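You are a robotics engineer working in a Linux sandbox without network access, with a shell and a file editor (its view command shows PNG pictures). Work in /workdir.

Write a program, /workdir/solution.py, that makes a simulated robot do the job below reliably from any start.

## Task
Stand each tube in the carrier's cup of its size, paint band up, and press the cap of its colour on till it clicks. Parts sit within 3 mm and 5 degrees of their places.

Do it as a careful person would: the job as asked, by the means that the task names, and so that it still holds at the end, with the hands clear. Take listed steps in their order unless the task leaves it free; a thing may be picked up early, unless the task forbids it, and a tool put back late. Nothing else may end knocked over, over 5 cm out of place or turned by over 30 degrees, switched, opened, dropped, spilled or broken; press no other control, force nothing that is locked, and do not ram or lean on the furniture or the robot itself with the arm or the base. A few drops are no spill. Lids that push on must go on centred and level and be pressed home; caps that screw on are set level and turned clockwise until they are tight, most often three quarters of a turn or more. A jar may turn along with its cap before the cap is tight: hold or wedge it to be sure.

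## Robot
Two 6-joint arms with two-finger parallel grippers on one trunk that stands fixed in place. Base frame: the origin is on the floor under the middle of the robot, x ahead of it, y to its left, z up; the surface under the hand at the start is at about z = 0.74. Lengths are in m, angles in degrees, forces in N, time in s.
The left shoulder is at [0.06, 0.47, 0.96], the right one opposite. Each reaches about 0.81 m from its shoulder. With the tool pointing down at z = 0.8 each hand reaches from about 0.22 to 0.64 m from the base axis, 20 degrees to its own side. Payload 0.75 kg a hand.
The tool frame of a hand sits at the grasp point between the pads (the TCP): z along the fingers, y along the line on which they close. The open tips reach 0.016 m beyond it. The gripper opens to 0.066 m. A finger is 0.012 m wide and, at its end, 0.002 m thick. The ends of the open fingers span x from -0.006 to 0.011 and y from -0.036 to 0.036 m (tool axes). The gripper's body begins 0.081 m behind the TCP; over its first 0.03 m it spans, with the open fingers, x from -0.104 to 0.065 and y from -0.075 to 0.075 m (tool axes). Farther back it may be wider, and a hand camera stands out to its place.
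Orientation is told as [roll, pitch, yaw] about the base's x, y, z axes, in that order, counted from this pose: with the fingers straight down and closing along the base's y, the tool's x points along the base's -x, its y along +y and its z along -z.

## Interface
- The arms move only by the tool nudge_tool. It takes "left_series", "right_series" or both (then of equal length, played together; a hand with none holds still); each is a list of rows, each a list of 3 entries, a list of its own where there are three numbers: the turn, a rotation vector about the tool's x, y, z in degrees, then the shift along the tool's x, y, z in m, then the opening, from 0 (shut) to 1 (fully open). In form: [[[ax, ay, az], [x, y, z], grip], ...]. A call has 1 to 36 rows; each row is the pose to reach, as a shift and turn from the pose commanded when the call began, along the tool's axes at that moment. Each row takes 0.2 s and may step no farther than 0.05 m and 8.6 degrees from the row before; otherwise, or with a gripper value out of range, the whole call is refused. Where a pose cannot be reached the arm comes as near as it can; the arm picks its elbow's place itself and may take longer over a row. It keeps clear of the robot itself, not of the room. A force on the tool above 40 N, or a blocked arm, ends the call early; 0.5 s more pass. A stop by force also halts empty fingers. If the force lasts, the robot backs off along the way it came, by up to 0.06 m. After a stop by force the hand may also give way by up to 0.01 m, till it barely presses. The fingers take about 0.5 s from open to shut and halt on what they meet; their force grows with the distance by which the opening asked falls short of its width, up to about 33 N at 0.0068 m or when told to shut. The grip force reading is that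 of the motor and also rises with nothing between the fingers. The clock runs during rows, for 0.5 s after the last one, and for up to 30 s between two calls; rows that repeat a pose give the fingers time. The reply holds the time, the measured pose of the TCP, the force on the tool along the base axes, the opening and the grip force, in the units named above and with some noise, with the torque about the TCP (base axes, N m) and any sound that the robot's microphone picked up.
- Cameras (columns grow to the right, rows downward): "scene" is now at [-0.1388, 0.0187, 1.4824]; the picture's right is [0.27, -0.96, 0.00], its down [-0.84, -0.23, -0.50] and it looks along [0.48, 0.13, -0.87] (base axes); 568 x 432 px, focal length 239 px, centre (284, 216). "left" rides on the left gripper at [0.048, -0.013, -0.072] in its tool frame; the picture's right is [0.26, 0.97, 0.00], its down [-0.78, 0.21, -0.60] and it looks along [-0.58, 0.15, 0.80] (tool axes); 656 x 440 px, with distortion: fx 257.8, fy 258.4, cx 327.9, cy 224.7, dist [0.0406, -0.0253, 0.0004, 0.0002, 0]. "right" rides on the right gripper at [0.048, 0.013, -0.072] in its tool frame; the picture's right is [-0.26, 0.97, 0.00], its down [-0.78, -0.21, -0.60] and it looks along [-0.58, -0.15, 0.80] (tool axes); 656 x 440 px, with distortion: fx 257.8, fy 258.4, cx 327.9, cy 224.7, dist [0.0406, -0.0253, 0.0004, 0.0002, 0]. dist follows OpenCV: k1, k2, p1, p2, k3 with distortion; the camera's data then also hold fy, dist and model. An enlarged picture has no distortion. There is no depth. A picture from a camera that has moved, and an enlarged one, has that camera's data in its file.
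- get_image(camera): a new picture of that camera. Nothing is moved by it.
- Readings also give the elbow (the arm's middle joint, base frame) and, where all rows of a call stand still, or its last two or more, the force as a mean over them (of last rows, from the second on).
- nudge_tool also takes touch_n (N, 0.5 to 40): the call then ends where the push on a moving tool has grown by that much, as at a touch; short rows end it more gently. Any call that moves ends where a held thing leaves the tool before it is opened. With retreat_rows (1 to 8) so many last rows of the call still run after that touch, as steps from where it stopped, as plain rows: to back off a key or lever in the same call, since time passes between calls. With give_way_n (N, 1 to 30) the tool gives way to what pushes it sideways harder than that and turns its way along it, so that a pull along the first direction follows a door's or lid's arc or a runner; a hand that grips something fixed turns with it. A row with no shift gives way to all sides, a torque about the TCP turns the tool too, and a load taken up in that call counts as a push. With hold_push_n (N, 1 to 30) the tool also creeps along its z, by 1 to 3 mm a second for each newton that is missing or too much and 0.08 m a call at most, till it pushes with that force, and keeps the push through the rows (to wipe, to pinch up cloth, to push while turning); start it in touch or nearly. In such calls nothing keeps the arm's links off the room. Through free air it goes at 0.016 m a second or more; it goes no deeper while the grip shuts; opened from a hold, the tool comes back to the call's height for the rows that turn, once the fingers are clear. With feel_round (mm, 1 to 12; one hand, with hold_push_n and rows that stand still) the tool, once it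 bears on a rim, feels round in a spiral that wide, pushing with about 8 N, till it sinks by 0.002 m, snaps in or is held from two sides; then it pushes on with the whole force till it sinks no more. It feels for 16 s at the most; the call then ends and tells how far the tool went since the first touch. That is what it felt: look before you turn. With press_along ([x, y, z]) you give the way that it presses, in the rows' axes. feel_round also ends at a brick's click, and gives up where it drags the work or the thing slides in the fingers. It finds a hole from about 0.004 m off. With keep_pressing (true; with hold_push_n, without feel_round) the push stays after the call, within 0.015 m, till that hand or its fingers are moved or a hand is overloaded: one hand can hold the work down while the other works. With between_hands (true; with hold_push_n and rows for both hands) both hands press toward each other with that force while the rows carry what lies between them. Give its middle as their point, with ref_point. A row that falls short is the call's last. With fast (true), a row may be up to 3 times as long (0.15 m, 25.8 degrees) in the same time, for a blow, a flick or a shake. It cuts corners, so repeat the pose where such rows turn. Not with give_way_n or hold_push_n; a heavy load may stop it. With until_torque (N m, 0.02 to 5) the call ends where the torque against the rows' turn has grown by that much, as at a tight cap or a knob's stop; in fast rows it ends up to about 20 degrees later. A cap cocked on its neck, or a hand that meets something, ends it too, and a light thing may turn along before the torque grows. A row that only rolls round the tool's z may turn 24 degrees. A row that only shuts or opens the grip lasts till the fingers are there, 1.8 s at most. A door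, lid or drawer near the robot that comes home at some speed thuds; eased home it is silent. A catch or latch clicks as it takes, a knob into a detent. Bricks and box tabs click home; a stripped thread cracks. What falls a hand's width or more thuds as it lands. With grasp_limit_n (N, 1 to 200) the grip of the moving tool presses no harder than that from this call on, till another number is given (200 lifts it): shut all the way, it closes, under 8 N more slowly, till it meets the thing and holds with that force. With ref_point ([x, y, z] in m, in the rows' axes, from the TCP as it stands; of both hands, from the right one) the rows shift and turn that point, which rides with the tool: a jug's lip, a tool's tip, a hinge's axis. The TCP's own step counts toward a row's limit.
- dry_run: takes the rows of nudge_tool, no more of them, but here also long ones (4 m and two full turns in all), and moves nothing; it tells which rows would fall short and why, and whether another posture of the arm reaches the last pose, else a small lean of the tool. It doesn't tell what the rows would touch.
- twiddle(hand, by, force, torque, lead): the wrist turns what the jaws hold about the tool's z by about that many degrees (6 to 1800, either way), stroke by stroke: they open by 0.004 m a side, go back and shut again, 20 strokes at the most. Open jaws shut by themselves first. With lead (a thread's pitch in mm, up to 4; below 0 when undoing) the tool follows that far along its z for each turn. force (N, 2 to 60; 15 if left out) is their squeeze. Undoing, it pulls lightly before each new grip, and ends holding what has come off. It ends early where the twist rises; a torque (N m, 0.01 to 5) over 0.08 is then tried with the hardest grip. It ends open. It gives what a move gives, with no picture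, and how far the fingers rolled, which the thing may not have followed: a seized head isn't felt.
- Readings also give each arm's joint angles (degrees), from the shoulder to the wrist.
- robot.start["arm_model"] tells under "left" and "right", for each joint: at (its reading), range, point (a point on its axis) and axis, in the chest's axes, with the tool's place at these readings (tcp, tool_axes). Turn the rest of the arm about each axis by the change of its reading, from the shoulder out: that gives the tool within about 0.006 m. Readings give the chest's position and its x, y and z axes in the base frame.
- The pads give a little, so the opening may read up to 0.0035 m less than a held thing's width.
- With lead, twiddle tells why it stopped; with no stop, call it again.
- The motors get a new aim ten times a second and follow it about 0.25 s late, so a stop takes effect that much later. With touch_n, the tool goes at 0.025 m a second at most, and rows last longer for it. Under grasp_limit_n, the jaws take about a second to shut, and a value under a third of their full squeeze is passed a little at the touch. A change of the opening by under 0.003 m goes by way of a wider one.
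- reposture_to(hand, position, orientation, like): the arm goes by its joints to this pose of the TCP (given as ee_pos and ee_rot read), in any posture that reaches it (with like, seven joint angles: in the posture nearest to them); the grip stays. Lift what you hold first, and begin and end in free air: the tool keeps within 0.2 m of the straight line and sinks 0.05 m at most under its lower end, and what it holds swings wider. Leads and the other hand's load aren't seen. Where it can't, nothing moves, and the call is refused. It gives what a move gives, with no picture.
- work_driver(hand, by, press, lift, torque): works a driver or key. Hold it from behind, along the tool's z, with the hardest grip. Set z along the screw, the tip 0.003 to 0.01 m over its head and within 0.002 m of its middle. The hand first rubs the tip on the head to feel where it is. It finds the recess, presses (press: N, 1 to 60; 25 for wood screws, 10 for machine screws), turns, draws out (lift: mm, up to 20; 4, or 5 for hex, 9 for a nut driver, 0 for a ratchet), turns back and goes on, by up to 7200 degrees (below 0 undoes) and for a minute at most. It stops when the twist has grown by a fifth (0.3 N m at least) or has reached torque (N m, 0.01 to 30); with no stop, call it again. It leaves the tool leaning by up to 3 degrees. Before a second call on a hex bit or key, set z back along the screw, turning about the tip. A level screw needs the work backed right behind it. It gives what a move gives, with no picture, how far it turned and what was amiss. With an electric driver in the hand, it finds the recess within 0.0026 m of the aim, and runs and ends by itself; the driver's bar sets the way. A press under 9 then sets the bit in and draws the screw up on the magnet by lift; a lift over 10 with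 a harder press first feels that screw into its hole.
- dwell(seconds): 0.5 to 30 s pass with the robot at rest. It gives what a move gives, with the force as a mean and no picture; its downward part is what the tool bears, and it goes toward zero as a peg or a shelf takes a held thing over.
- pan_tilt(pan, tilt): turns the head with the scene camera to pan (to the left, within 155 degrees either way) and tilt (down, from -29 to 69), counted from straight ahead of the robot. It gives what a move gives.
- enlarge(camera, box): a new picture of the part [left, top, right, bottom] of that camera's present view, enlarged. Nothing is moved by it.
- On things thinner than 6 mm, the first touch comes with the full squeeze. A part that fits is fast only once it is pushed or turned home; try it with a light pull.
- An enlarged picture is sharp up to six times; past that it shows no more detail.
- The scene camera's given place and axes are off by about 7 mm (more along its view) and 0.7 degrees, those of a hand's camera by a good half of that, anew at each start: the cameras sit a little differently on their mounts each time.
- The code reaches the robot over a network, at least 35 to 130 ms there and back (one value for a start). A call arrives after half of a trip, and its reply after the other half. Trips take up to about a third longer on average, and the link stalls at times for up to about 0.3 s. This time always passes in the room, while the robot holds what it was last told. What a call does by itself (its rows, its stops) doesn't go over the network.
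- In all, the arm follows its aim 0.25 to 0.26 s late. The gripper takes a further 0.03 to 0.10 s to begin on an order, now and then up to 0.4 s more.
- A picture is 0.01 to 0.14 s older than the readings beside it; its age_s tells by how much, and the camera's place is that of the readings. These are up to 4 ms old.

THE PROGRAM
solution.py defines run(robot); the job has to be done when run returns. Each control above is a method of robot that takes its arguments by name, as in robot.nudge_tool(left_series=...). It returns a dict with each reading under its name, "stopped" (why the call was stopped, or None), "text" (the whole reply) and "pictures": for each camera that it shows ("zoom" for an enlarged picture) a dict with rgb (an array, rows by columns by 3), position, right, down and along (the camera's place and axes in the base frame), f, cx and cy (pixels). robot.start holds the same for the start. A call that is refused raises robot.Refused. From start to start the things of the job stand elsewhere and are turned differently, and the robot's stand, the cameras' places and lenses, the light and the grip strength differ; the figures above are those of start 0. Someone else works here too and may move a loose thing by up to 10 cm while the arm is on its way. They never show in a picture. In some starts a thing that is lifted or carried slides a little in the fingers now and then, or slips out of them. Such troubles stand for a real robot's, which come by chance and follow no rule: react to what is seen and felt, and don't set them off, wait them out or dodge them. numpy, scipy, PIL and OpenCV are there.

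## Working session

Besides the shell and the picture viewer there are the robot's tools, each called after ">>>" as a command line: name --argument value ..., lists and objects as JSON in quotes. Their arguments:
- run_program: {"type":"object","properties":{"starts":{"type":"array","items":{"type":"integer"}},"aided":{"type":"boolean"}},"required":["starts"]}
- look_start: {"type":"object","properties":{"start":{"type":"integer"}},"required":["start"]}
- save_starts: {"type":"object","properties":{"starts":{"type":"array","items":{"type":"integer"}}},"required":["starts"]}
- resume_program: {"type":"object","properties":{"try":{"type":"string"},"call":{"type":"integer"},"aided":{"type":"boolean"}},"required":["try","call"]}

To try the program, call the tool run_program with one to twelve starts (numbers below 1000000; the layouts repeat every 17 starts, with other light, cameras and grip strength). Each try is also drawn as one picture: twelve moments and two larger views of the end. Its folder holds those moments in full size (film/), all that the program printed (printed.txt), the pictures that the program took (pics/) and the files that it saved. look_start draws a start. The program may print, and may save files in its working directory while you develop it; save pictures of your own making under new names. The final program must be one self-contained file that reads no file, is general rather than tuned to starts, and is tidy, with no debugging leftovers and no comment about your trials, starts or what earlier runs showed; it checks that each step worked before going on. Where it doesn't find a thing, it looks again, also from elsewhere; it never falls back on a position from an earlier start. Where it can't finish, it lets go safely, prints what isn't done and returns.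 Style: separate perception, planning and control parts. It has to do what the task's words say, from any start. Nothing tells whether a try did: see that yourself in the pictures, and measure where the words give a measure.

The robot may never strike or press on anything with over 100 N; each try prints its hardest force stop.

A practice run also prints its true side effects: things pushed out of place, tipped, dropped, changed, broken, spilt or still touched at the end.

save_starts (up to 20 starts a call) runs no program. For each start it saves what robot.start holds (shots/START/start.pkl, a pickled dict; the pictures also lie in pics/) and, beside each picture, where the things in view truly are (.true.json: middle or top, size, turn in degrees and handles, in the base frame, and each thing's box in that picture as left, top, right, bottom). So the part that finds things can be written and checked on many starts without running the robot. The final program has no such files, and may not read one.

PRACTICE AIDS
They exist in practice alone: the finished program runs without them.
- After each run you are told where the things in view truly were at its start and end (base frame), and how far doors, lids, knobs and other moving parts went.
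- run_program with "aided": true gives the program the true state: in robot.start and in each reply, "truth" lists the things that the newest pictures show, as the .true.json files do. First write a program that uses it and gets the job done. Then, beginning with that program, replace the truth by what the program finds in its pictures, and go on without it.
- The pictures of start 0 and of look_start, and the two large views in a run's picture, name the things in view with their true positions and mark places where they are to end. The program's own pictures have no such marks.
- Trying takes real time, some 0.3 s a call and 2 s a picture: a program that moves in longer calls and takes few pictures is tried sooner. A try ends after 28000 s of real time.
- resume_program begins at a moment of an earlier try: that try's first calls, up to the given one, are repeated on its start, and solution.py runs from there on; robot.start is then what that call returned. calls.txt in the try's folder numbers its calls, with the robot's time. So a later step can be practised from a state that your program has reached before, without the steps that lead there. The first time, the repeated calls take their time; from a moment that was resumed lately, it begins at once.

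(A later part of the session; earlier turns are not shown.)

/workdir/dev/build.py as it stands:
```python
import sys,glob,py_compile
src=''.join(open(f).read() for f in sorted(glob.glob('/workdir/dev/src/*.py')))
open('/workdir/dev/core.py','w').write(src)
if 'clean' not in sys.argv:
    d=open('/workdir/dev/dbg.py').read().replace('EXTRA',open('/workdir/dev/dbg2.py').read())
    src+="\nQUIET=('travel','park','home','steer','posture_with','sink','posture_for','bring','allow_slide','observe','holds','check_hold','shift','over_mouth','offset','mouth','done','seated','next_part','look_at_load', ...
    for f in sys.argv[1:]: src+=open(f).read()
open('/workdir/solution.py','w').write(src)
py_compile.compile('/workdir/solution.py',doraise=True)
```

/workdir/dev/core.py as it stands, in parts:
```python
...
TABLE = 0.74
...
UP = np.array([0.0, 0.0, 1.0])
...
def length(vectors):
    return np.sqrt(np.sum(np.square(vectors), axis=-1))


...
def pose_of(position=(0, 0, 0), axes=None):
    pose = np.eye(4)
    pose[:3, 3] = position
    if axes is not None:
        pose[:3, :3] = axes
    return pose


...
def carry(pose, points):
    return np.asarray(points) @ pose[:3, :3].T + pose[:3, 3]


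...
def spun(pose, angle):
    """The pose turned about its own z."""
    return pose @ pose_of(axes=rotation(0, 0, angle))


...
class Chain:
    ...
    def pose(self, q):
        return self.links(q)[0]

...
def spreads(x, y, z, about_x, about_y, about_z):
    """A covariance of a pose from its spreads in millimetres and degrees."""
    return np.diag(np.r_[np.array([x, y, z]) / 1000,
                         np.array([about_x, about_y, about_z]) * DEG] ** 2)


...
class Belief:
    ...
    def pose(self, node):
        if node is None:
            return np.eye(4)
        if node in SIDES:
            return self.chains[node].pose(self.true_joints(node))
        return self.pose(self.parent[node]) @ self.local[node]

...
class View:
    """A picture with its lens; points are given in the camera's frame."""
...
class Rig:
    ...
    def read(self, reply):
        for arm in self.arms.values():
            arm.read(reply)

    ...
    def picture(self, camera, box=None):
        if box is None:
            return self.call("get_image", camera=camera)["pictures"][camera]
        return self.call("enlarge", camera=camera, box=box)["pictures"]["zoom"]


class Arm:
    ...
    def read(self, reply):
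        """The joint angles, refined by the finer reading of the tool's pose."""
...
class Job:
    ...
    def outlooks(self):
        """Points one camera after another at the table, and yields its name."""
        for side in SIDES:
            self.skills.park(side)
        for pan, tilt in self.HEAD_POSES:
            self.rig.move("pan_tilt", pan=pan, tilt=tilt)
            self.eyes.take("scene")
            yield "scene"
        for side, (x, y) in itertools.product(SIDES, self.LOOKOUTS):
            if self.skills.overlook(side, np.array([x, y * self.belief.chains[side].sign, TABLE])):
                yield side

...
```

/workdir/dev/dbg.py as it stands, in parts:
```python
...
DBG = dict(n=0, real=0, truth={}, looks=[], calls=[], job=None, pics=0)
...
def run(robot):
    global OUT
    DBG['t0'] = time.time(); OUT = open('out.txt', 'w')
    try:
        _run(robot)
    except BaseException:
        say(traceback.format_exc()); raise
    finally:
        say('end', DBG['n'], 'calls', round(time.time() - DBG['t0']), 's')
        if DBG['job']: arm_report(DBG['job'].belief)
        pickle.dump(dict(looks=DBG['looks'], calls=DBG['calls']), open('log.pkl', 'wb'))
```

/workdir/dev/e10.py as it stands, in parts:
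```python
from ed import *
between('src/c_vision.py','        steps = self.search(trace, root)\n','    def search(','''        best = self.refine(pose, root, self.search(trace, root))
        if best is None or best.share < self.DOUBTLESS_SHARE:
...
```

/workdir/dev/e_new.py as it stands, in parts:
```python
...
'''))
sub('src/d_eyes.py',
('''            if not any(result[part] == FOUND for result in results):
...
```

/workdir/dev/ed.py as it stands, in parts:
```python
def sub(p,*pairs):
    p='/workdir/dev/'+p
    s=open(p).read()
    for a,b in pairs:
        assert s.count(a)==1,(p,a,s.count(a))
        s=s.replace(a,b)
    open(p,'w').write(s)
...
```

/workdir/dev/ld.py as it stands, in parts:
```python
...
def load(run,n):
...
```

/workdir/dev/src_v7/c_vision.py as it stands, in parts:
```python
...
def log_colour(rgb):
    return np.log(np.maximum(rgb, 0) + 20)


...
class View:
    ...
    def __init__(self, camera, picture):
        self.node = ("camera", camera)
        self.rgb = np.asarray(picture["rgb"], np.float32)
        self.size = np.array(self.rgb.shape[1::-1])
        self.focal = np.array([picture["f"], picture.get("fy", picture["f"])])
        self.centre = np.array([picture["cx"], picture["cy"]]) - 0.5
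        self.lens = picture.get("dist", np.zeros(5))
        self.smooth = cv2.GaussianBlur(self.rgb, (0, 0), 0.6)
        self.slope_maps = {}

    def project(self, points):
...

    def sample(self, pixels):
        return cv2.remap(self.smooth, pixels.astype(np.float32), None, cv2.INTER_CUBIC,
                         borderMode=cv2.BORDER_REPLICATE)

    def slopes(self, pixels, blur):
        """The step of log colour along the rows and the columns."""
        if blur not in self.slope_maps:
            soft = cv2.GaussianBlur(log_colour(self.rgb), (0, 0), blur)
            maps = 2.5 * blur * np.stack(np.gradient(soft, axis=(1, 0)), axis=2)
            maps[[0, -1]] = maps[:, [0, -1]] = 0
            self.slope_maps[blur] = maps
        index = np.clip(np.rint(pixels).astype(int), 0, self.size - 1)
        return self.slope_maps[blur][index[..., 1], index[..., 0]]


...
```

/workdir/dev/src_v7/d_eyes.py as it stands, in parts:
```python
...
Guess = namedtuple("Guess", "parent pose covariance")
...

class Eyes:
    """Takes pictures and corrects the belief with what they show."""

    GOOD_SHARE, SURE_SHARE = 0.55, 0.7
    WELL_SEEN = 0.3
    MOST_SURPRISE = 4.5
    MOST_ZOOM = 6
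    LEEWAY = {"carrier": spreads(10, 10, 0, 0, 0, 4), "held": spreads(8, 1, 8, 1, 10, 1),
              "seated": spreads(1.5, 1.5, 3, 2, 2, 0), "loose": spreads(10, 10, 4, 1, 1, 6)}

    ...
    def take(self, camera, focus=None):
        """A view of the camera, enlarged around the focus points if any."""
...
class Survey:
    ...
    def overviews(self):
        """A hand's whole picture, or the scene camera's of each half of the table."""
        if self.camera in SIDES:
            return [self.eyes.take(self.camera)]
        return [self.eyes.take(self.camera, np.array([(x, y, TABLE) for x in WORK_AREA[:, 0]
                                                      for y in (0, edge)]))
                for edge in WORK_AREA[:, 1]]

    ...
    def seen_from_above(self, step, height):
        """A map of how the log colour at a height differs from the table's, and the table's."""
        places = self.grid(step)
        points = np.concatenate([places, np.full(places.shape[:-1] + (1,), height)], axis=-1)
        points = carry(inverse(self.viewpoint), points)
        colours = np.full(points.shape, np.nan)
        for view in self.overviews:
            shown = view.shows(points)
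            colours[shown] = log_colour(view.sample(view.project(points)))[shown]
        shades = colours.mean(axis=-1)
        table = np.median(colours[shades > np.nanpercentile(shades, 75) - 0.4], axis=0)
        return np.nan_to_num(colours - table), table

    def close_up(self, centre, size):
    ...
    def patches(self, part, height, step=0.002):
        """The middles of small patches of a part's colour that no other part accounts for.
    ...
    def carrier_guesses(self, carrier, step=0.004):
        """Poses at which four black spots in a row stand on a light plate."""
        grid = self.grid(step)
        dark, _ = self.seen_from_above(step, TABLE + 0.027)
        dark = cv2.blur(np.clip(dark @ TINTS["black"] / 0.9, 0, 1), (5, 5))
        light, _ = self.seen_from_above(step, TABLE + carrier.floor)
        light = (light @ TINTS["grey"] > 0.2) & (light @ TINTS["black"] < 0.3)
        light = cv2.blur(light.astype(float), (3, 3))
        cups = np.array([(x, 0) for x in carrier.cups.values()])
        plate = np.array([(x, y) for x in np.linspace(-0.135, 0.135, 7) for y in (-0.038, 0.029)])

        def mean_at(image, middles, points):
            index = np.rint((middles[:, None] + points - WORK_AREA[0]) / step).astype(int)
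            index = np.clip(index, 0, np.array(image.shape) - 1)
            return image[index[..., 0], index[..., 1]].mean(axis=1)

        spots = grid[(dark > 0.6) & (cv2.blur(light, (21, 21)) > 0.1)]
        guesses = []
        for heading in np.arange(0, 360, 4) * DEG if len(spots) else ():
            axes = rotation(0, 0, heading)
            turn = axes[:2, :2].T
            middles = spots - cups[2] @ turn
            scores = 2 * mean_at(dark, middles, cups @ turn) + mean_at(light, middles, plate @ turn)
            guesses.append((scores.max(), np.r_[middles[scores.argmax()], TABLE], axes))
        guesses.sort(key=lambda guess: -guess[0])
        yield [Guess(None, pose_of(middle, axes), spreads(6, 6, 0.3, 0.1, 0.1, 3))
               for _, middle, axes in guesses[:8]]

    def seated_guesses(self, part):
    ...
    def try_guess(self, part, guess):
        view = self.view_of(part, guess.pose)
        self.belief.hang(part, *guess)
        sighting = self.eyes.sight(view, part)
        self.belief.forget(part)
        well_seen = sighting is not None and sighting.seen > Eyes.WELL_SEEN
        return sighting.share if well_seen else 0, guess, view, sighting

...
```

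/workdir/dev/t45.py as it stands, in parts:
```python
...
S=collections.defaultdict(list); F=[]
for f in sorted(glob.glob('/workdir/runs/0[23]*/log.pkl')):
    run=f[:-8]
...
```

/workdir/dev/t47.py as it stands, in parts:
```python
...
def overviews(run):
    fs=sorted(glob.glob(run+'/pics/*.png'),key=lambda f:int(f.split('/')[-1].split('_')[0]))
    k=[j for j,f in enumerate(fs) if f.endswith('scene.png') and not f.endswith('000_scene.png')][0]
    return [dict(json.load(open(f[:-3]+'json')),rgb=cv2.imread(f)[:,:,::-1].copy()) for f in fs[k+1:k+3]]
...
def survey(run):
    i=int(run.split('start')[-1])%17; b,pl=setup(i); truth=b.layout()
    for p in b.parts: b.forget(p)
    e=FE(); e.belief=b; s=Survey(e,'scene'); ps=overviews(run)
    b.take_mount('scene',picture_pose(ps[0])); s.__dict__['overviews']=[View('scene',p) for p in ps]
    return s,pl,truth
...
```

View /workdir/dev/m.png

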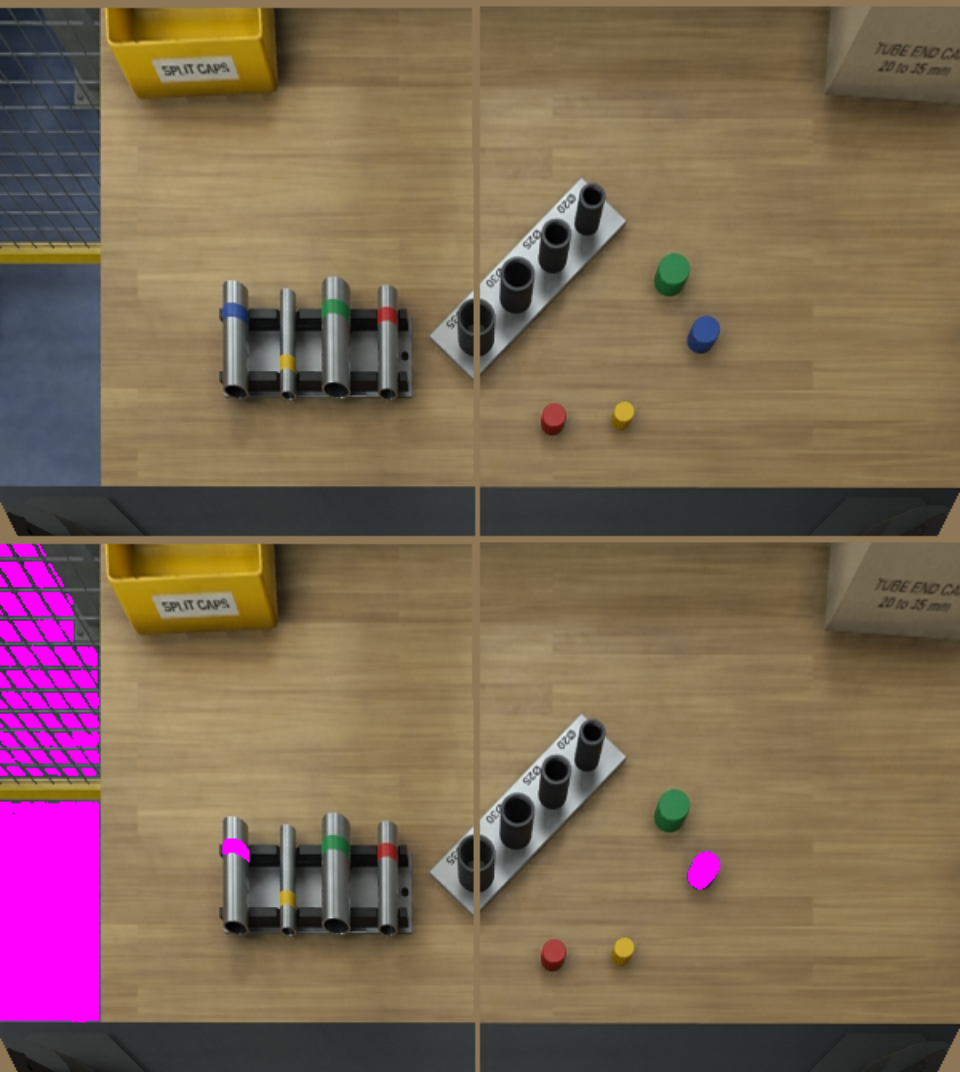

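```bash
cd /workdir/dev; export OMP_NUM_THREADS=1 OPENBLAS_NUM_THREADS=1; cat > t48.py <<'E'
"""rank of the true patch for every part in the first overviews of all runs"""
from t47 import *
import collections
R=collections.Counter(); N=collections.Counter(); bad=[]
runs=[r for r in sorted(glob.glob('/workdir/runs/0[23]*')+glob.glob('/workdir/runs/04*'))]
seen=set()
for run in runs[int(sys.argv[1])::2]:
    k=run.split('start')[-1]
    if k in seen: continue
    try:
        if 'pan_tilt' not in ''.join(open(run+'/calls.txt').readlines()[:14]): continue
        s,pl,truth=survey(run)
    except Exception as e: continue
    seen.add(k)
    for part in list(pl.tubes.values())+list(pl.caps.values()):
        tube=isinstance(part,Tube); h=TABLE+(part.height_in_rack if tube else part.half)
        t=carry(truth[part],np.mean(part.band)*UP) if tube else truth[part][:3,3]
        sp=s.patches(part,h); r=[j for j,p in enumerate(sp) if length((p-t)[:2])<0.04]
        R[r[0] if r else None]+=1; N[len(sp)]+=1
        if not r or r[0]>1: bad.append((run[-14:],part.name,r,len(sp)))
    g=next(s.carrier_guesses(pl.carrier)); T=truth[pl.carrier]
    r=[j for j,x in enumerate(g) if length(x.pose[:3,3]-T[:3,3])<0.04 and x.pose[:3,0]@T[:3,0]>0.98]
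    R['c',r[0] if r else None]+=1
print(len(seen),'rank',dict(R),'count',dict(N)); print(bad)
E
(python3 t48.py 0 > a.txt 2>&1 & python3 t48.py 1 > b.txt 2>&1; wait); cat a.txt b.txt
cat > e12.py <<'E'
from ed import *
sub('src/c_vision.py',
('''        self.rgb = np.asarray(picture["rgb"], np.float32)
''','''        self.rgb = np.asarray(picture["rgb"])
'''),
('''        self.smooth = cv2.GaussianBlur(self.rgb, (0, 0), 0.6)
        self.slope_maps = {}
''',''),
('''    def sample(self, pixels):
        return cv2.remap(self.smooth, pixels.astype(np.float32), None, cv2.INTER_CUBIC,
                         borderMode=cv2.BORDER_REPLICATE)

    def slopes(self, pixels, blur):
        """The step of log colour along the rows and the columns."""
        if blur not in self.slope_maps:
            soft = cv2.GaussianBlur(log_colour(self.rgb), (0, 0), blur)
            maps = 2.5 * blur * np.stack(np.gradient(soft, axis=(1, 0)), axis=2)
            maps[[0, -1]] = maps[:, [0, -1]] = 0
            self.slope_maps[blur] = maps
        index = np.clip(np.rint(pixels).astype(int), 0, self.size - 1)
        return self.slope_maps[blur][index[..., 1], index[..., 0]]
''','''    @functools.lru_cache(2)
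    def smooth(self):
        return cv2.GaussianBlur(np.float32(self.rgb), (0, 0), 0.6)

    @functools.lru_cache(4)
    def slope_map(self, blur):
        """The step of log colour along the rows and the columns."""
        soft = cv2.GaussianBlur(log_colour(np.float32(self.rgb)), (0, 0), blur)
        steps = 2.5 * blur * np.stack(np.gradient(soft, axis=(1, 0)), axis=2)
        steps[[0, -1]] = steps[:, [0, -1]] = 0
        return steps

    def sample(self, pixels):
        return cv2.remap(self.smooth(), pixels.astype(np.float32), None, cv2.INTER_CUBIC,
                         borderMode=cv2.BORDER_REPLICATE)

    def slopes(self, pixels, blur):
        index = np.clip(np.rint(pixels).astype(int), 0, self.size - 1)
        return self.slope_map(blur)[index[..., 1], index[..., 0]]
'''))
sub('src/d_eyes.py',
('''                                                      for y in (0, edge)]))
''','''                                                      for y in (-edge / 30, edge)]))
'''),
('''        """A map of how the log colour at a height differs from the table's, and the table's."""
''','''        """A map of how the log colour at a height differs from the table's, and the table's.

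        Rows and columns without any bare table lie beyond its edges and are left blank.
        """
'''),
('''        return np.nan_to_num(colours - table), table
''','''        change = colours - table
        bare = (np.ptp(change, axis=-1) < 0.15) & (np.abs(shades - table.mean()) < 0.5)
        on_table = np.outer(*(step * bare.sum(axis=axis) > 0.03 for axis in (1, 0)))
        return np.nan_to_num(change) * on_table[..., None], table
'''))
E
python3 e12.py; python3 build.py; (python3 t48.py 0 > a.txt 2>&1 & python3 t48.py 1 > b.txt 2>&1; wait); cat a.txt b.txt; python3 t47.py 040_start133 blue
```

```text
54 rank {1: 184, 4: 7, 0: 161, ('c', 0): 29, 2: 41, None: 18, 3: 21, ('c', 2): 7, ('c', 4): 2, ('c', 1): 11, ('c', 3): 4, ('c', None): 1} count {2: 253, 5: 96, 3: 57, 4: 24, 1: 1, 0: 1}
[('ns/022_start27', 'blue tube', [4], 5), ('ns/023_start30', 'yellow tube', [2], 3), ('ns/023_start32', 'yellow tube', [2], 3), ('ns/023_start32', 'blue tube', [], 5), ('ns/023_start32', 'blue cap', [3], 5), ('ns/023_start34', 'blue tube', [2], 5), ('ns/024_start35', 'yellow tube', [2], 3), ('ns/024_start35', 'blue tube', [3], 5), ('ns/024_start37', 'yellow tube', [3], 4), ('ns/024_start37', 'blue tube', [3], 5), ('ns/025_start40', 'yellow tube', [2], 3), ('ns/025_start40', 'blue tube', [2], 3), ('ns/026_start39', 'blue tube', [2], 5), ('ns/026_start41', 'yellow tube', [2], 3), ('ns/026_start41', 'blue tube', [3], 5), ('ns/027_start43', 'yellow tube', [3], 4), ('ns/027_start43', 'blue tube', [], 5), ('ns/027_start47', 'blue tube', [3], 5), ('ns/027_start47', 'blue cap', [2], 5), ('ns/027_start49', 'blue tube', [2], 5), ('ns/027_start54', 'yellow tube', [3], 4), ('ns/027_start54', 'blue tube', [], 5), ('ns/028_start50', 'blue tube', [], 5), ('ns/028_start52', 'blue tube', [3], 5), ('ns/028_start56',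 'blue tube', [2], 5), ('ns/028_start58', 'yellow tube', [2], 3), ('ns/028_start58', 'blue tube', [], 5), ('ns/028_start60', 'yellow tube', [3], 4), ('ns/028_start60', 'blue tube', [3], 5), ('ns/029_start62', 'blue tube', [4], 5), ('ns/029_start62', 'blue cap', [2], 5), ('ns/029_start64', 'blue tube', [4], 5), ('ns/029_start66', 'blue tube', [2], 5), ('ns/029_start66', 'blue cap', [2], 5), ('ns/029_start68', 'yellow tube', [2], 3), ('ns/029_start68', 'blue tube', [2], 5), ('ns/029_start70', 'yellow tube', [3], 4), ('ns/029_start70', 'blue tube', [2], 5), ('ns/029_start72', 'yellow tube', [2], 3), ('ns/029_start72', 'blue tube', [], 5), ('ns/030_start74', 'yellow tube', [2], 4), ('ns/030_start74', 'blue tube', [3], 5), ('ns/030_start76', 'blue tube', [2], 3), ('ns/030_start78', 'blue tube', [3], 5), ('ns/030_start80', 'blue tube', [3], 5), ('ns/030_start82', 'blue tube', [], 5), ('ns/030_start82', 'blue cap', [2], 5), ('ns/030_start84', 'blue tube', [], 5), ('ns/030_start84', 'blue cap', [2], 5), ('31_start123457', 'yellow tube', [3], 4), ('31_start123457', 'blue tube', [4], 5), ('031_start30017', 'blue tube', [2], 3), ('31_start500009', 'blue tube', [], 5), ('ns/031_start86', 'blue tube', [4], 5), ('ns/031_start86', 'blue cap', [4], 5), ('ns/031_start88', 'yellow tube', [2], 4), ('ns/031_start88', 'blue tube', [2], 5), ('31_start987654', 'blue tube', [2], 5), ('ns/032_start87', 'yellow tube', [2], 4), ('ns/032_start87', 'blue tube', [2], 5), ('s/033_start104', 'yellow tube', [2], 4), ('s/033_start104', 'blue tube', [2], 5), ('s/036_start102', 'blue tube', [2], 3), ('s/036_start105', 'yellow tube', [2], 4), ('s/036_start105', 'blue tube', [2], 5), ('s/036_start113', 'blue tube', [3], 5), ('s/037_start106', 'yellow tube', [], 3), ('s/037_start106', 'red tube', [], 2), ('s/037_start106',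 'blue tube', [], 5), ('s/037_start106', 'green tube', [], 1), ('s/037_start106', 'red cap', [], 2), ('s/037_start106', 'blue cap', [], 5), ('s/037_start106', 'green cap', [], 0), ('ns/038_start91', 'yellow tube', [2], 4), ('ns/038_start91', 'blue tube', [2], 5), ('ns/038_start93', 'yellow tube', [3], 4), ('ns/038_start93', 'blue tube', [3], 5), ('ns/038_start95', 'blue tube', [3], 5), ('ns/038_start95', 'blue cap', [2], 5), ('ns/038_start97', 'blue tube', [2], 3), ('ns/038_start99', 'blue tube', [], 5), ('s/039_start130', 'yellow tube', [2], 3), ('s/039_start130', 'blue tube', [4], 5), ('s/039_start130', 'blue cap', [2], 5), ('s/039_start135', 'blue tube', [2], 5), ('s/039_start164', 'blue tube', [3], 5), ('s/040_start133', 'blue tube', [], 5)]
52 rank {1: 183, 4: 4, 0: 161, ('c', 0): 29, 3: 10, None: 14, 2: 44, ('c', 2): 11, ('c', 1): 10, ('c', None): 1, ('c', 3): 1} count {2: 258, 5: 91, 3: 53, 4: 14}
[('ns/021_start27', 'blue tube', [4], 5), ('ns/022_start29', 'blue tube', [3], 5), ('ns/023_start31', 'blue tube', [], 5), ('ns/023_start35', 'yellow tube', [2], 3), ('ns/023_start35', 'blue tube', [3], 5), ('ns/024_start36', 'yellow tube', [3], 4), ('ns/024_start36', 'blue tube', [2], 5), ('ns/025_start38', 'yellow tube', [2], 3), ('ns/025_start38', 'blue tube', [2], 5), ('ns/026_start40', 'yellow tube', [2], 3), ('ns/026_start40', 'blue tube', [2], 3), ('ns/027_start42', 'yellow tube', [2], 3), ('ns/027_start46', 'blue tube', [2], 3), ('ns/027_start48', 'blue tube', [], 5), ('ns/027_start53', 'blue tube', [2], 5), ('ns/028_start45', 'blue tube', [2], 5), ('ns/028_start51', 'blue tube', [4], 5), ('ns/028_start51', 'blue cap', [2], 5), ('ns/028_start55', 'yellow tube', [2], 3), ('ns/028_start55', 'blue tube', [2], 5), ('ns/028_start57', 'yellow tube', [3], 4), ('ns/028_start57',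 'blue tube', [3], 5), ('ns/028_start59', 'yellow tube', [2], 3), ('ns/028_start59', 'blue tube', [2], 5), ('ns/029_start61', 'blue tube', [3], 5), ('ns/029_start61', 'blue cap', [3], 5), ('ns/029_start63', 'blue tube', [2], 3), ('ns/029_start65', 'blue tube', [], 5), ('ns/029_start67', 'blue tube', [3], 5), ('ns/029_start69', 'blue tube', [], 5), ('ns/029_start71', 'yellow tube', [2], 4), ('ns/029_start71', 'blue tube', [2], 5), ('ns/030_start73', 'blue tube', [2], 5), ('ns/030_start75', 'blue tube', [2], 5), ('ns/030_start77', 'yellow tube', [2], 4), ('ns/030_start79', 'blue tube', [3], 5), ('ns/030_start79', 'blue cap', [2], 5), ('ns/030_start81', 'blue tube', [3], 5), ('ns/030_start81', 'blue cap', [2], 5), ('ns/030_start83', 'blue tube', [2], 5), ('/031_start1003', 'blue tube', [2], 5), ('/031_start2011', 'blue tube', [2], 5), ('031_start45678', 'blue tube', [], 5), ('ns/031_start85', 'blue tube', [2], 5), ('ns/031_start87', 'yellow tube', [2], 4), ('ns/031_start87', 'blue tube', [2], 5), ('ns/031_start89', 'yellow tube', [2], 3), ('ns/031_start89', 'blue tube', [], 5), ('ns/032_start86', 'blue tube', [4], 5), ('ns/032_start86', 'blue cap', [4], 5), ('s/035_start104', 'yellow tube', [], 4), ('s/035_start104', 'red tube', [], 2), ('s/035_start104', 'blue tube', [], 5), ('s/035_start104', 'yellow cap', [], 4), ('s/035_start104', 'red cap', [], 2), ('s/035_start104', 'blue cap', [], 3), ('s/036_start106', 'yellow tube', [2], 3), ('s/038_start100', 'blue tube', [2], 5), ('ns/038_start90', 'blue tube', [2], 5), ('ns/038_start92', 'yellow tube', [2], 3), ('ns/038_start94', 'yellow tube', [2], 4), ('ns/038_start94', 'blue tube', [2], 5), ('ns/038_start96', 'blue tube', [2], 5), ('s/039_start119', 'blue tube', [2], 5), ('s/039_start121', 'yellow tube', [2], 4), ('s/039_start121',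 'blue tube', [2], 3), ('s/039_start123', 'yellow tube', [2], 3), ('s/039_start123', 'blue tube', [], 5), ('s/039_start133', 'blue tube', [], 5), ('s/039_start133', 'blue cap', [2], 5), ('s/040_start122', 'yellow tube', [2], 4), ('s/040_start122', 'blue tube', [2], 5)]
54 rank {1: 180, 0: 212, ('c', 0): 30, ('c', 2): 6, 2: 32, ('c', 4): 2, ('c', 1): 11, 3: 1, ('c', 3): 4, ('c', None): 1, None: 7} count {3: 69, 2: 279, 5: 33, 4: 49, 1: 1, 0: 1}
[('ns/023_start34', 'yellow tube', [2], 4), ('ns/024_start37', 'yellow tube', [2], 3), ('ns/026_start39', 'yellow tube', [2], 3), ('ns/026_start39', 'blue tube', [2], 5), ('ns/027_start43', 'yellow tube', [2], 3), ('ns/027_start43', 'blue tube', [2], 5), ('ns/027_start54', 'yellow tube', [2], 3), ('ns/028_start56', 'yellow tube', [2], 4), ('ns/028_start56', 'blue tube', [3], 5), ('ns/028_start60', 'yellow tube', [2], 4), ('ns/029_start66', 'blue tube', [2], 5), ('ns/029_start68', 'yellow tube', [2], 4), ('ns/029_start70', 'yellow tube', [2], 3), ('ns/029_start70', 'blue tube', [2], 3), ('ns/030_start74', 'yellow tube', [2], 4), ('ns/030_start74', 'blue tube', [2], 5), ('ns/030_start76', 'yellow tube', [2], 4), ('ns/030_start80', 'blue tube', [2], 5), ('31_start123457', 'yellow tube', [2], 3), ('031_start30017', 'yellow tube', [2], 4), ('ns/031_start88', 'yellow tube', [2], 3), ('ns/031_start88', 'blue tube', [2], 4), ('31_start987654', 'yellow tube', [2], 4), ('31_start987654', 'blue tube', [2], 5), ('ns/032_start87', 'yellow tube', [2], 3), ('ns/032_start87', 'blue tube', [2], 5), ('s/033_start104', 'yellow tube', [2], 4), ('s/036_start102', 'yellow tube', [2], 4), ('s/036_start105', 'yellow tube', [2], 3), ('s/037_start106', 'yellow tube', [], 2), ('s/037_start106', 'red tube', [], 2), ('s/037_start106', 'blue tube', [], 2), ('s/037_start106',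 'green tube', [], 1), ('s/037_start106', 'red cap', [], 2), ('s/037_start106', 'blue cap', [], 2), ('s/037_start106', 'green cap', [], 0), ('ns/038_start91', 'yellow tube', [2], 4), ('ns/038_start93', 'yellow tube', [2], 3), ('ns/038_start97', 'yellow tube', [2], 4), ('ns/038_start97', 'blue tube', [2], 4)]
52 rank {1: 183, 0: 203, ('c', 0): 28, 3: 1, 2: 21, ('c', 2): 12, ('c', 1): 10, None: 8, ('c', 6): 1, ('c', 3): 1} count {3: 57, 2: 290, 5: 31, 4: 38}
[('ns/024_start36', 'yellow tube', [3], 4), ('ns/024_start36', 'blue tube', [2], 5), ('ns/027_start46', 'yellow tube', [2], 4), ('ns/027_start46', 'blue tube', [2], 3), ('ns/027_start53', 'yellow tube', [2], 3), ('ns/027_start53', 'blue tube', [2], 5), ('ns/028_start51', 'yellow tube', [2], 4), ('ns/028_start59', 'yellow tube', [2], 3), ('ns/029_start63', 'yellow tube', [2], 4), ('ns/029_start65', 'blue tube', [], 3), ('ns/029_start69', 'blue tube', [], 3), ('ns/030_start73', 'yellow tube', [2], 4), ('ns/030_start73', 'blue tube', [2], 5), ('/031_start1003', 'yellow tube', [2], 4), ('/031_start1003', 'blue tube', [2], 5), ('/031_start2011', 'blue tube', [2], 5), ('ns/031_start85', 'yellow tube', [2], 3), ('ns/031_start85', 'blue tube', [2], 5), ('ns/031_start87', 'yellow tube', [2], 3), ('ns/031_start87', 'blue tube', [2], 5), ('s/035_start104', 'yellow tube', [], 4), ('s/035_start104', 'red tube', [], 2), ('s/035_start104', 'blue tube', [], 5), ('s/035_start104', 'yellow cap', [], 4), ('s/035_start104', 'red cap', [], 2), ('s/035_start104', 'blue cap', [], 3), ('ns/038_start94', 'yellow tube', [2], 3), ('s/039_start121', 'yellow tube', [2], 3), ('s/039_start121', 'blue tube', [2], 3), ('s/040_start122', 'yellow tube', [2], 4)]
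[[ 0.4  -0.28  0.77]
 [ 0.43  0.3   0.77]] [0.42 0.31 0.77]
[5.08 4.93 4.66] 0.5820844888687133
```

View /workdir/dev/m.png

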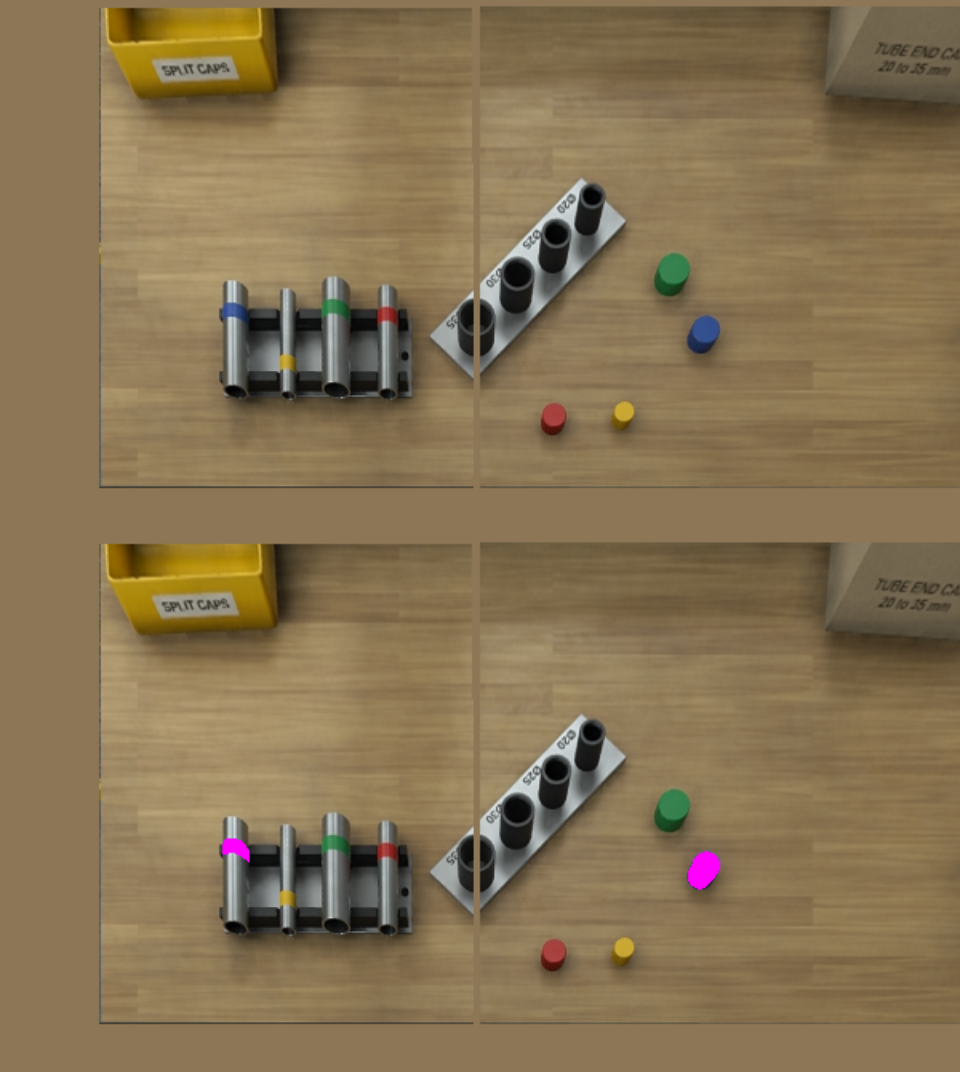

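```bash
cd /workdir/dev; export OMP_NUM_THREADS=1 OPENBLAS_NUM_THREADS=1; for r in 029_start65 029_start69 028_start56; do python3 t47.py $r blue; cp m.png m_$r.png; done; python3 t47.py 024_start36 yellow; python3 -c "
import cv2,numpy as np
ims=[cv2.imread(f) for f in ('m_029_start65.png','m_029_start69.png','m_028_start56.png','m.png')]
ims=[i[i.shape[0]//2:] for i in ims]
cv2.imwrite('m.png',np.vstack([np.hstack(ims[:2]),np.hstack(ims[2:])]))"; rm m_0*.png
```

```text
[[ 0.41 -0.29  0.77]
 [ 0.46  0.32  0.77]
 [ 0.71  0.5   0.77]] [0.42 0.31 0.77]
[5.07 4.9  4.64] 0.5790760040283203
[[ 0.41 -0.19  0.77]
 [ 0.54  0.49  0.77]
 [ 0.63 -0.51  0.77]] [0.52 0.46 0.77]
[5.12 4.99 4.72] 0.5626635074615478
[[ 0.36 -0.53  0.77]
 [ 0.24 -0.12  0.77]
 [ 0.26 -0.52  0.77]
 [ 0.37  0.45  0.77]
 [ 0.19 -0.53  0.77]] [0.37 0.46 0.77]
[5.17 4.99 4.68] 0.6420291185379028
[[ 0.44 -0.58  0.77]
 [ 0.33 -0.17  0.77]
 [ 0.45 -0.59  0.77]
 [ 0.31  0.33  0.77]] [0.31 0.34 0.77]
[5.15 4.98 4.67] 0.45
```

View /workdir/dev/m.png

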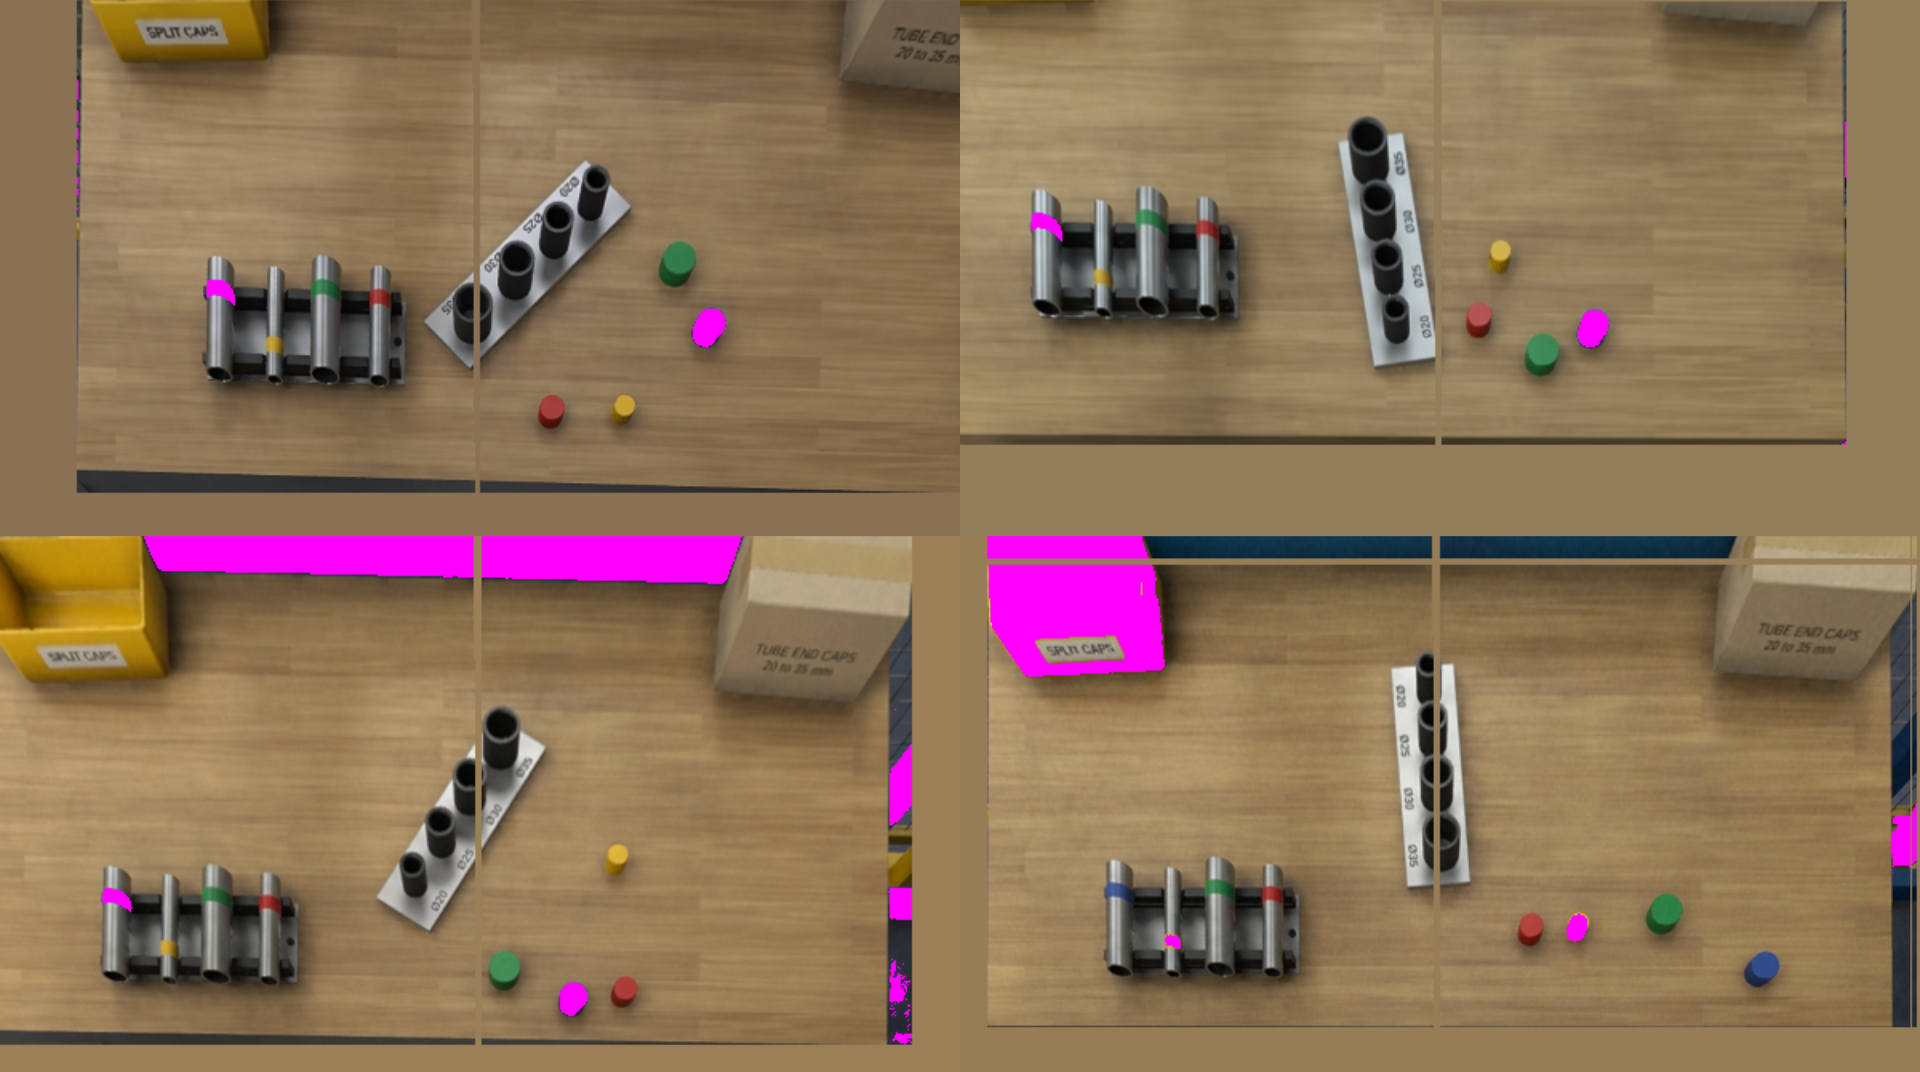

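```bash
cd /workdir/dev; export OMP_NUM_THREADS=1 OPENBLAS_NUM_THREADS=1; cat > e13.py <<'E'
from ed import *
sub('src/d_eyes.py',
('''        Rows and columns without any bare table lie beyond its edges and are left blank.
''','''        What doesn't lie between bare parts of the table is left blank.
'''),
('''        on_table = np.outer(*(step * bare.sum(axis=axis) > 0.03 for axis in (1, 0)))
''','''        on_table = flanked(bare, axis=0) | flanked(bare, axis=1)
'''),
('''class Eyes:
''','''def flanked(mask, axis, least=4):
    """Where a mask has so many entries set both before and after, along an axis."""
    before = np.cumsum(mask, axis=axis)
    return (before >= least) & (before.take([-1], axis=axis) - before >= least)


class Eyes:
'''))
E
python3 e13.py; python3 build.py; sed -i "s/<0.04\]/<0.055]/; s/<0.04 and/<0.055 and/; s/if k in seen: continue/if k in seen or run.split('\/')[-1][:3] in ('035','037','034'): continue/" t48.py; (python3 t48.py 0 > a.txt 2>&1 & python3 t48.py 1 > b.txt 2>&1; wait); cat a.txt b.txt
```

```text
53 rank {2: 11, 1: 201, 0: 210, ('c', 0): 30, ('c', 2): 6, 3: 2, ('c', 4): 1, ('c', 1): 11, ('c', 3): 4, ('c', None): 1} count {3: 57, 2: 347, 5: 7, 4: 13}
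[('ns/022_start27', 'yellow tube', [2], 3), ('ns/023_start34', 'yellow tube', [3], 5), ('ns/027_start45', 'yellow tube', [2], 3), ('ns/029_start68', 'yellow tube', [2], 3), ('ns/030_start78', 'yellow tube', [2], 3), ('ns/030_start80', 'yellow tube', [2], 4), ('031_start30017', 'yellow tube', [2], 3), ('31_start500009', 'yellow tube', [2], 5), ('s/036_start102', 'yellow tube', [2], 3), ('s/036_start113', 'yellow tube', [2], 3), ('ns/038_start95', 'yellow tube', [3], 4), ('ns/038_start97', 'yellow tube', [2], 3), ('s/039_start164', 'yellow tube', [2], 3)]
51 rank {2: 12, 1: 193, 0: 202, ('c', 0): 28, ('c', 2): 12, ('c', 1): 9, ('c', 6): 1, ('c', 3): 1, 3: 1} count {3: 44, 2: 338, 5: 9, 4: 17}
[('ns/021_start27', 'yellow tube', [2], 3), ('ns/022_start29', 'yellow tube', [2], 3), ('ns/027_start44', 'yellow tube', [2], 4), ('ns/028_start45', 'yellow tube', [2], 3), ('ns/028_start51', 'yellow tube', [2], 3), ('ns/029_start61', 'yellow tube', [2], 3), ('ns/030_start73', 'yellow tube', [2], 4), ('ns/030_start79', 'yellow tube', [2], 3), ('/031_start2011', 'yellow tube', [2], 3), ('ns/031_start85', 'yellow tube', [2], 3), ('ns/038_start90', 'yellow tube', [2], 5), ('ns/038_start96', 'yellow tube', [2], 3), ('s/039_start119', 'yellow tube', [3], 4)]
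```

```bash
cd /workdir/dev; export OMP_NUM_THREADS=1 OPENBLAS_NUM_THREADS=1; sed -i "s/^    R\['c',r\[0\] if r else None\]+=1/    R['c',r[0] if r else None]+=1\n    if not r or r[0]>3: print(run,T[:2,3],np.arctan2(T[1,0],T[0,0])\/DEG,[(tuple(map(float,x.pose[:2,3].round(3))),int(np.arctan2(x.pose[1,0],x.pose[0,0])\/DEG)) for x in g])/" t48.py;  (python3 t48.py 0 > a.txt 2>&1 & python3 t48.py 1 > b.txt 2>&1; wait); grep runs a.txt b.txt
```

```text
a.txt:/workdir/runs/027_start43 [ 0.52 -0.03] -111.0 [((0.507, -0.036), 68), ((0.509, -0.039), 64), ((0.509, -0.041), 72), ((0.515, -0.041), 76), ((0.511, -0.047), -108), ((0.505, -0.044), -112), ((0.511, -0.038), 59), ((0.525, -0.043), -104)]
a.txt:/workdir/runs/031_start987654 [0.51 0.03] -31.0 [((0.468, 0.012), 148), ((0.475, 0.01), 144), ((0.349, 0.322), 88), ((0.489, 0.014), 152), ((0.347, 0.322), 84), ((0.345, 0.318), -96), ((0.351, 0.318), -91), ((0.351, 0.326), 92)]
b.txt:/workdir/runs/030_start73 [0.51 0.03] -31.0 [((0.48, 0.012), 148), ((0.487, 0.01), 144), ((0.357, 0.33), 88), ((0.477, 0.018), 152), ((0.359, 0.326), -91), ((0.359, 0.33), 92), ((0.481, 0.01), -36), ((0.357, 0.326), -96)]
```

```bash
cd /workdir/dev; export OMP_NUM_THREADS=1 OPENBLAS_NUM_THREADS=1; cat > e14.py <<'E'
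from ed import *
sub('src/d_eyes.py',
('''        """Poses at which four black spots in a row stand on a light plate."""
''','''        """Poses, either way round, at which four black spots in a row stand on a light plate."""
'''),
('''        yield [Guess(None, pose_of(middle, axes), spreads(6, 6, 0.3, 0.1, 0.1, 3))
               for _, middle, axes in guesses[:8]]
''','''        yield [Guess(None, spun(pose_of(middle, axes), turn), spreads(6, 6, 0.3, 0.1, 0.1, 3))
               for _, middle, axes in guesses[:7] for turn in (0, np.pi)]
'''))
E
python3 e14.py; python3 build.py; cat > t49.py <<'E'
"""shares of right and reversed carrier guesses"""
from t47 import *
seen=set(); out=[]
for run in sorted(glob.glob('/workdir/runs/0[234]*'))[int(sys.argv[1])::2]:
    k=run.split('start')[-1]
    if k in seen or run.split('/')[-1][:3] in ('035','037','034'): continue
    try:
        if 'pan_tilt' not in ''.join(open(run+'/calls.txt').readlines()[:14]): continue
        s,pl,truth=survey(run)
    except Exception as e: continue
    seen.add(k)
    fs=sorted(glob.glob(run+'/pics/*.png'),key=lambda f:int(f.split('/')[-1].split('_')[0]))
    j=[j for j,f in enumerate(fs) if f.endswith('scene.png') and not f.endswith('000_scene.png')][0]
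    views=[View('scene',dict(json.load(open(f[:-3]+'json')),rgb=cv2.imread(f)[:,:,::-1].copy())) for f in fs[j+3:j+6] if 'zoom' in f]
    e=Eyes.__new__(Eyes); e.belief=s.belief; s.eyes=e; s.close_ups=views; e.take=lambda *a: s.overviews[0]
    T=truth[pl.carrier]; good=[0]; flip=[0]; other=[0]
    for g in next(s.carrier_guesses(pl.carrier)):
        sh=s.try_guess(pl.carrier,g)[0]
        (other if length(g.pose[:3,3]-T[:3,3])>0.06 else good if g.pose[:3,0]@T[:3,0]>0 else flip).append(sh)
    out.append((max(good),max(flip),max(other)))
    if max(good)<0.8 or max(good)-max(flip)<0.15: print(run,out[-1],flush=True)
print(len(out),np.percentile(out,[0,5,50,95,100],axis=0))
E
(timeout 560 python3 t49.py 0 > a.txt 2>&1 & timeout 560 python3 t49.py 1 > b.txt 2>&1; wait); cat a.txt b.txt
```

```text
53 [[0.8  0.25 0.  ]
 [0.83 0.26 0.  ]
 [0.93 0.3  0.  ]
 [0.98 0.39 0.2 ]
 [0.99 0.44 0.22]]
/workdir/runs/027_start42 (np.float64(0.7979166666666667), np.float64(0.26195426195426197), np.float64(0.17729083665338646))
51 [[0.8  0.26 0.  ]
 [0.83 0.26 0.  ]
 [0.93 0.32 0.  ]
 [0.98 0.39 0.18]
 [0.99 0.52 0.2 ]]
```

```bash
cd /workdir/dev; grep -n -B14 -A3 "## STOP" ../runs/039_start123/out.txt | cut -c1-190; grep "search" ../runs/039_start123/out.txt | tail -5; python3 - <<'E'
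import re
s=open('dbg.py').read()
s=s.replace("round(time.time() - DBG['t0']), 's')","round(time.time() - DBG['t0']), 's', 'cpu %.0f' % time.process_time(), 'peak MB', __import__('resource').getrusage(0).ru_maxrss // 1024)")
open('dbg.py','w').write(s)
E
python3 build.py
```

```text
83-133 [752s cpu 76] grasp green tube  
84-     142 right green tube found n 150 share 0.84 sur 1.4 innov [-0.71 -1.69  1.73] err [2.99 0.42 2.34] tilt 1/0.3
85-      step 143 miss [-1.   -0.83 -1.16] turn [-0.02  0.33  0.09] F [-3.1, -2.6, 0.3]
86-     145 right green tube found n 147 share 0.92 sur 1.3 innov [-0.04 -1.13  0.27] err [3.84 0.25 1.96] tilt 0/0.2
87-      step 146 miss [-0.36 -0.3  -0.81] turn [0.19 0.13 0.09] F [-1.6, -3.6, 0.6]
88-     148 right green tube found n 145 share 0.87 sur 0.7 innov [-0.21 -0.21 -0.11] err [3.66 0.14 2.3 ] tilt 0/0.2
89-      step 149 miss [0.17 0.06 0.74] turn [-0.3  -0.41 -0.09] F [-1.9, -3.1, 0.1]
90-     155 right green tube found n 117 share 0.79 sur 0.9 innov [0.04 0.83 0.2 ] err [3.75 0.88 2.58] tilt 1/0.5
91-155 [779s cpu 76] advance green tube
92-155 [779s cpu 76] deliver right green tube
93-155 [779s cpu 76] stand green tube 
94-155 [779s cpu 76] mate green tube 
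95-155 [779s cpu 76] take_places green tube 
96-   ## heard 162 thud
97:   ## STOP 163 reposture_to stopped (right hand): the held thing left the tool; the commanded pose is now the measured one
98-163 [789s cpu 77] note green tube the right arm was stopped: stopped (right hand): the held thing left the tool; the commanded pose is now the measured one
99-163 [789s cpu 77] take_stock
100-163 [789s cpu 77] back_off left
--
392-     581 left red tube found n 104 share 0.83 sur 0.4 innov [0.07 0.01 0.34] err [ 1.86 -1.02  1.1 ] tilt 1/0.5
393-581 [1338s cpu 108] grasp red tube  
394-     589 right red tube found n 129 share 0.88 sur 0.7 innov [-0.26 -1.29  0.32] err [ 1.55 -0.98  1.23] tilt 1/0.5
395-      step 590 miss [-1.24 -0.22 -1.13] turn [-0.01  0.24  0.31] F [-3.2, -3.3, 0.2]
396-     592 right red tube found n 127 share 0.84 sur 0.5 innov [-0.03 -0.18 -0.22] err [ 1.35 -1.09  1.69] tilt 1/0.4
397-      step 593 miss [ 0.01 -0.74 -0.38] turn [0.04 0.13 0.1 ] F [-2.9, -2.8, 0.8]
398-     595 right red tube found n 123 share 0.86 sur 0.5 innov [-0.19  0.05 -0.16] err [ 0.98 -1.    2.1 ] tilt 1/0.4
399-      step 596 miss [ 0.38  0.26 -0.45] turn [ 0.07  0.1  -0.06] F [-3.1, -3.0, 0.6]
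400-     602 right red tube found n 95 share 0.96 sur 0.7 innov [-0.09  0.95  0.65] err [ 2.08 -0.47  2.25] tilt 1/0.9
401-602 [1370s cpu 109] advance red tube
402-602 [1370s cpu 109] deliver right red tube
403-602 [1370s cpu 109] stand red tube 
404-602 [1370s cpu 109] mate red tube 
405-602 [1370s cpu 109] take_places red tube 
406:   ## STOP 612 reposture_to stopped (right hand): the held thing left the tool; the commanded pose is now the measured one
407-   ## heard 612 thud
408-612 [1385s cpu 109] note red tube the right arm was stopped: stopped (right hand): the held thing left the tool; the commanded pose is now the measured one
409-612 [1385s cpu 109] take_stock
   search red cap True [ 314.64 -206.95  750.3 ] err [9.64 0.05 0.3 ] tilt 0/0.0
   search blue cap True [ 515.11 -446.87  750.3 ] err [12.11 -0.87  0.3 ] tilt 0/0.0
   search green cap True [375.41 -59.78 750.3 ] err [9.41 1.22 0.3 ] tilt 0/0.0
   search green tube True [319.22  80.8  752.19] err [ 4.22  0.8  -5.81] tilt 90/90.7
   search red tube True [ 555.47 -179.76  811.23] err [ 3.47 -0.76 -1.77] tilt 0/0.3
```

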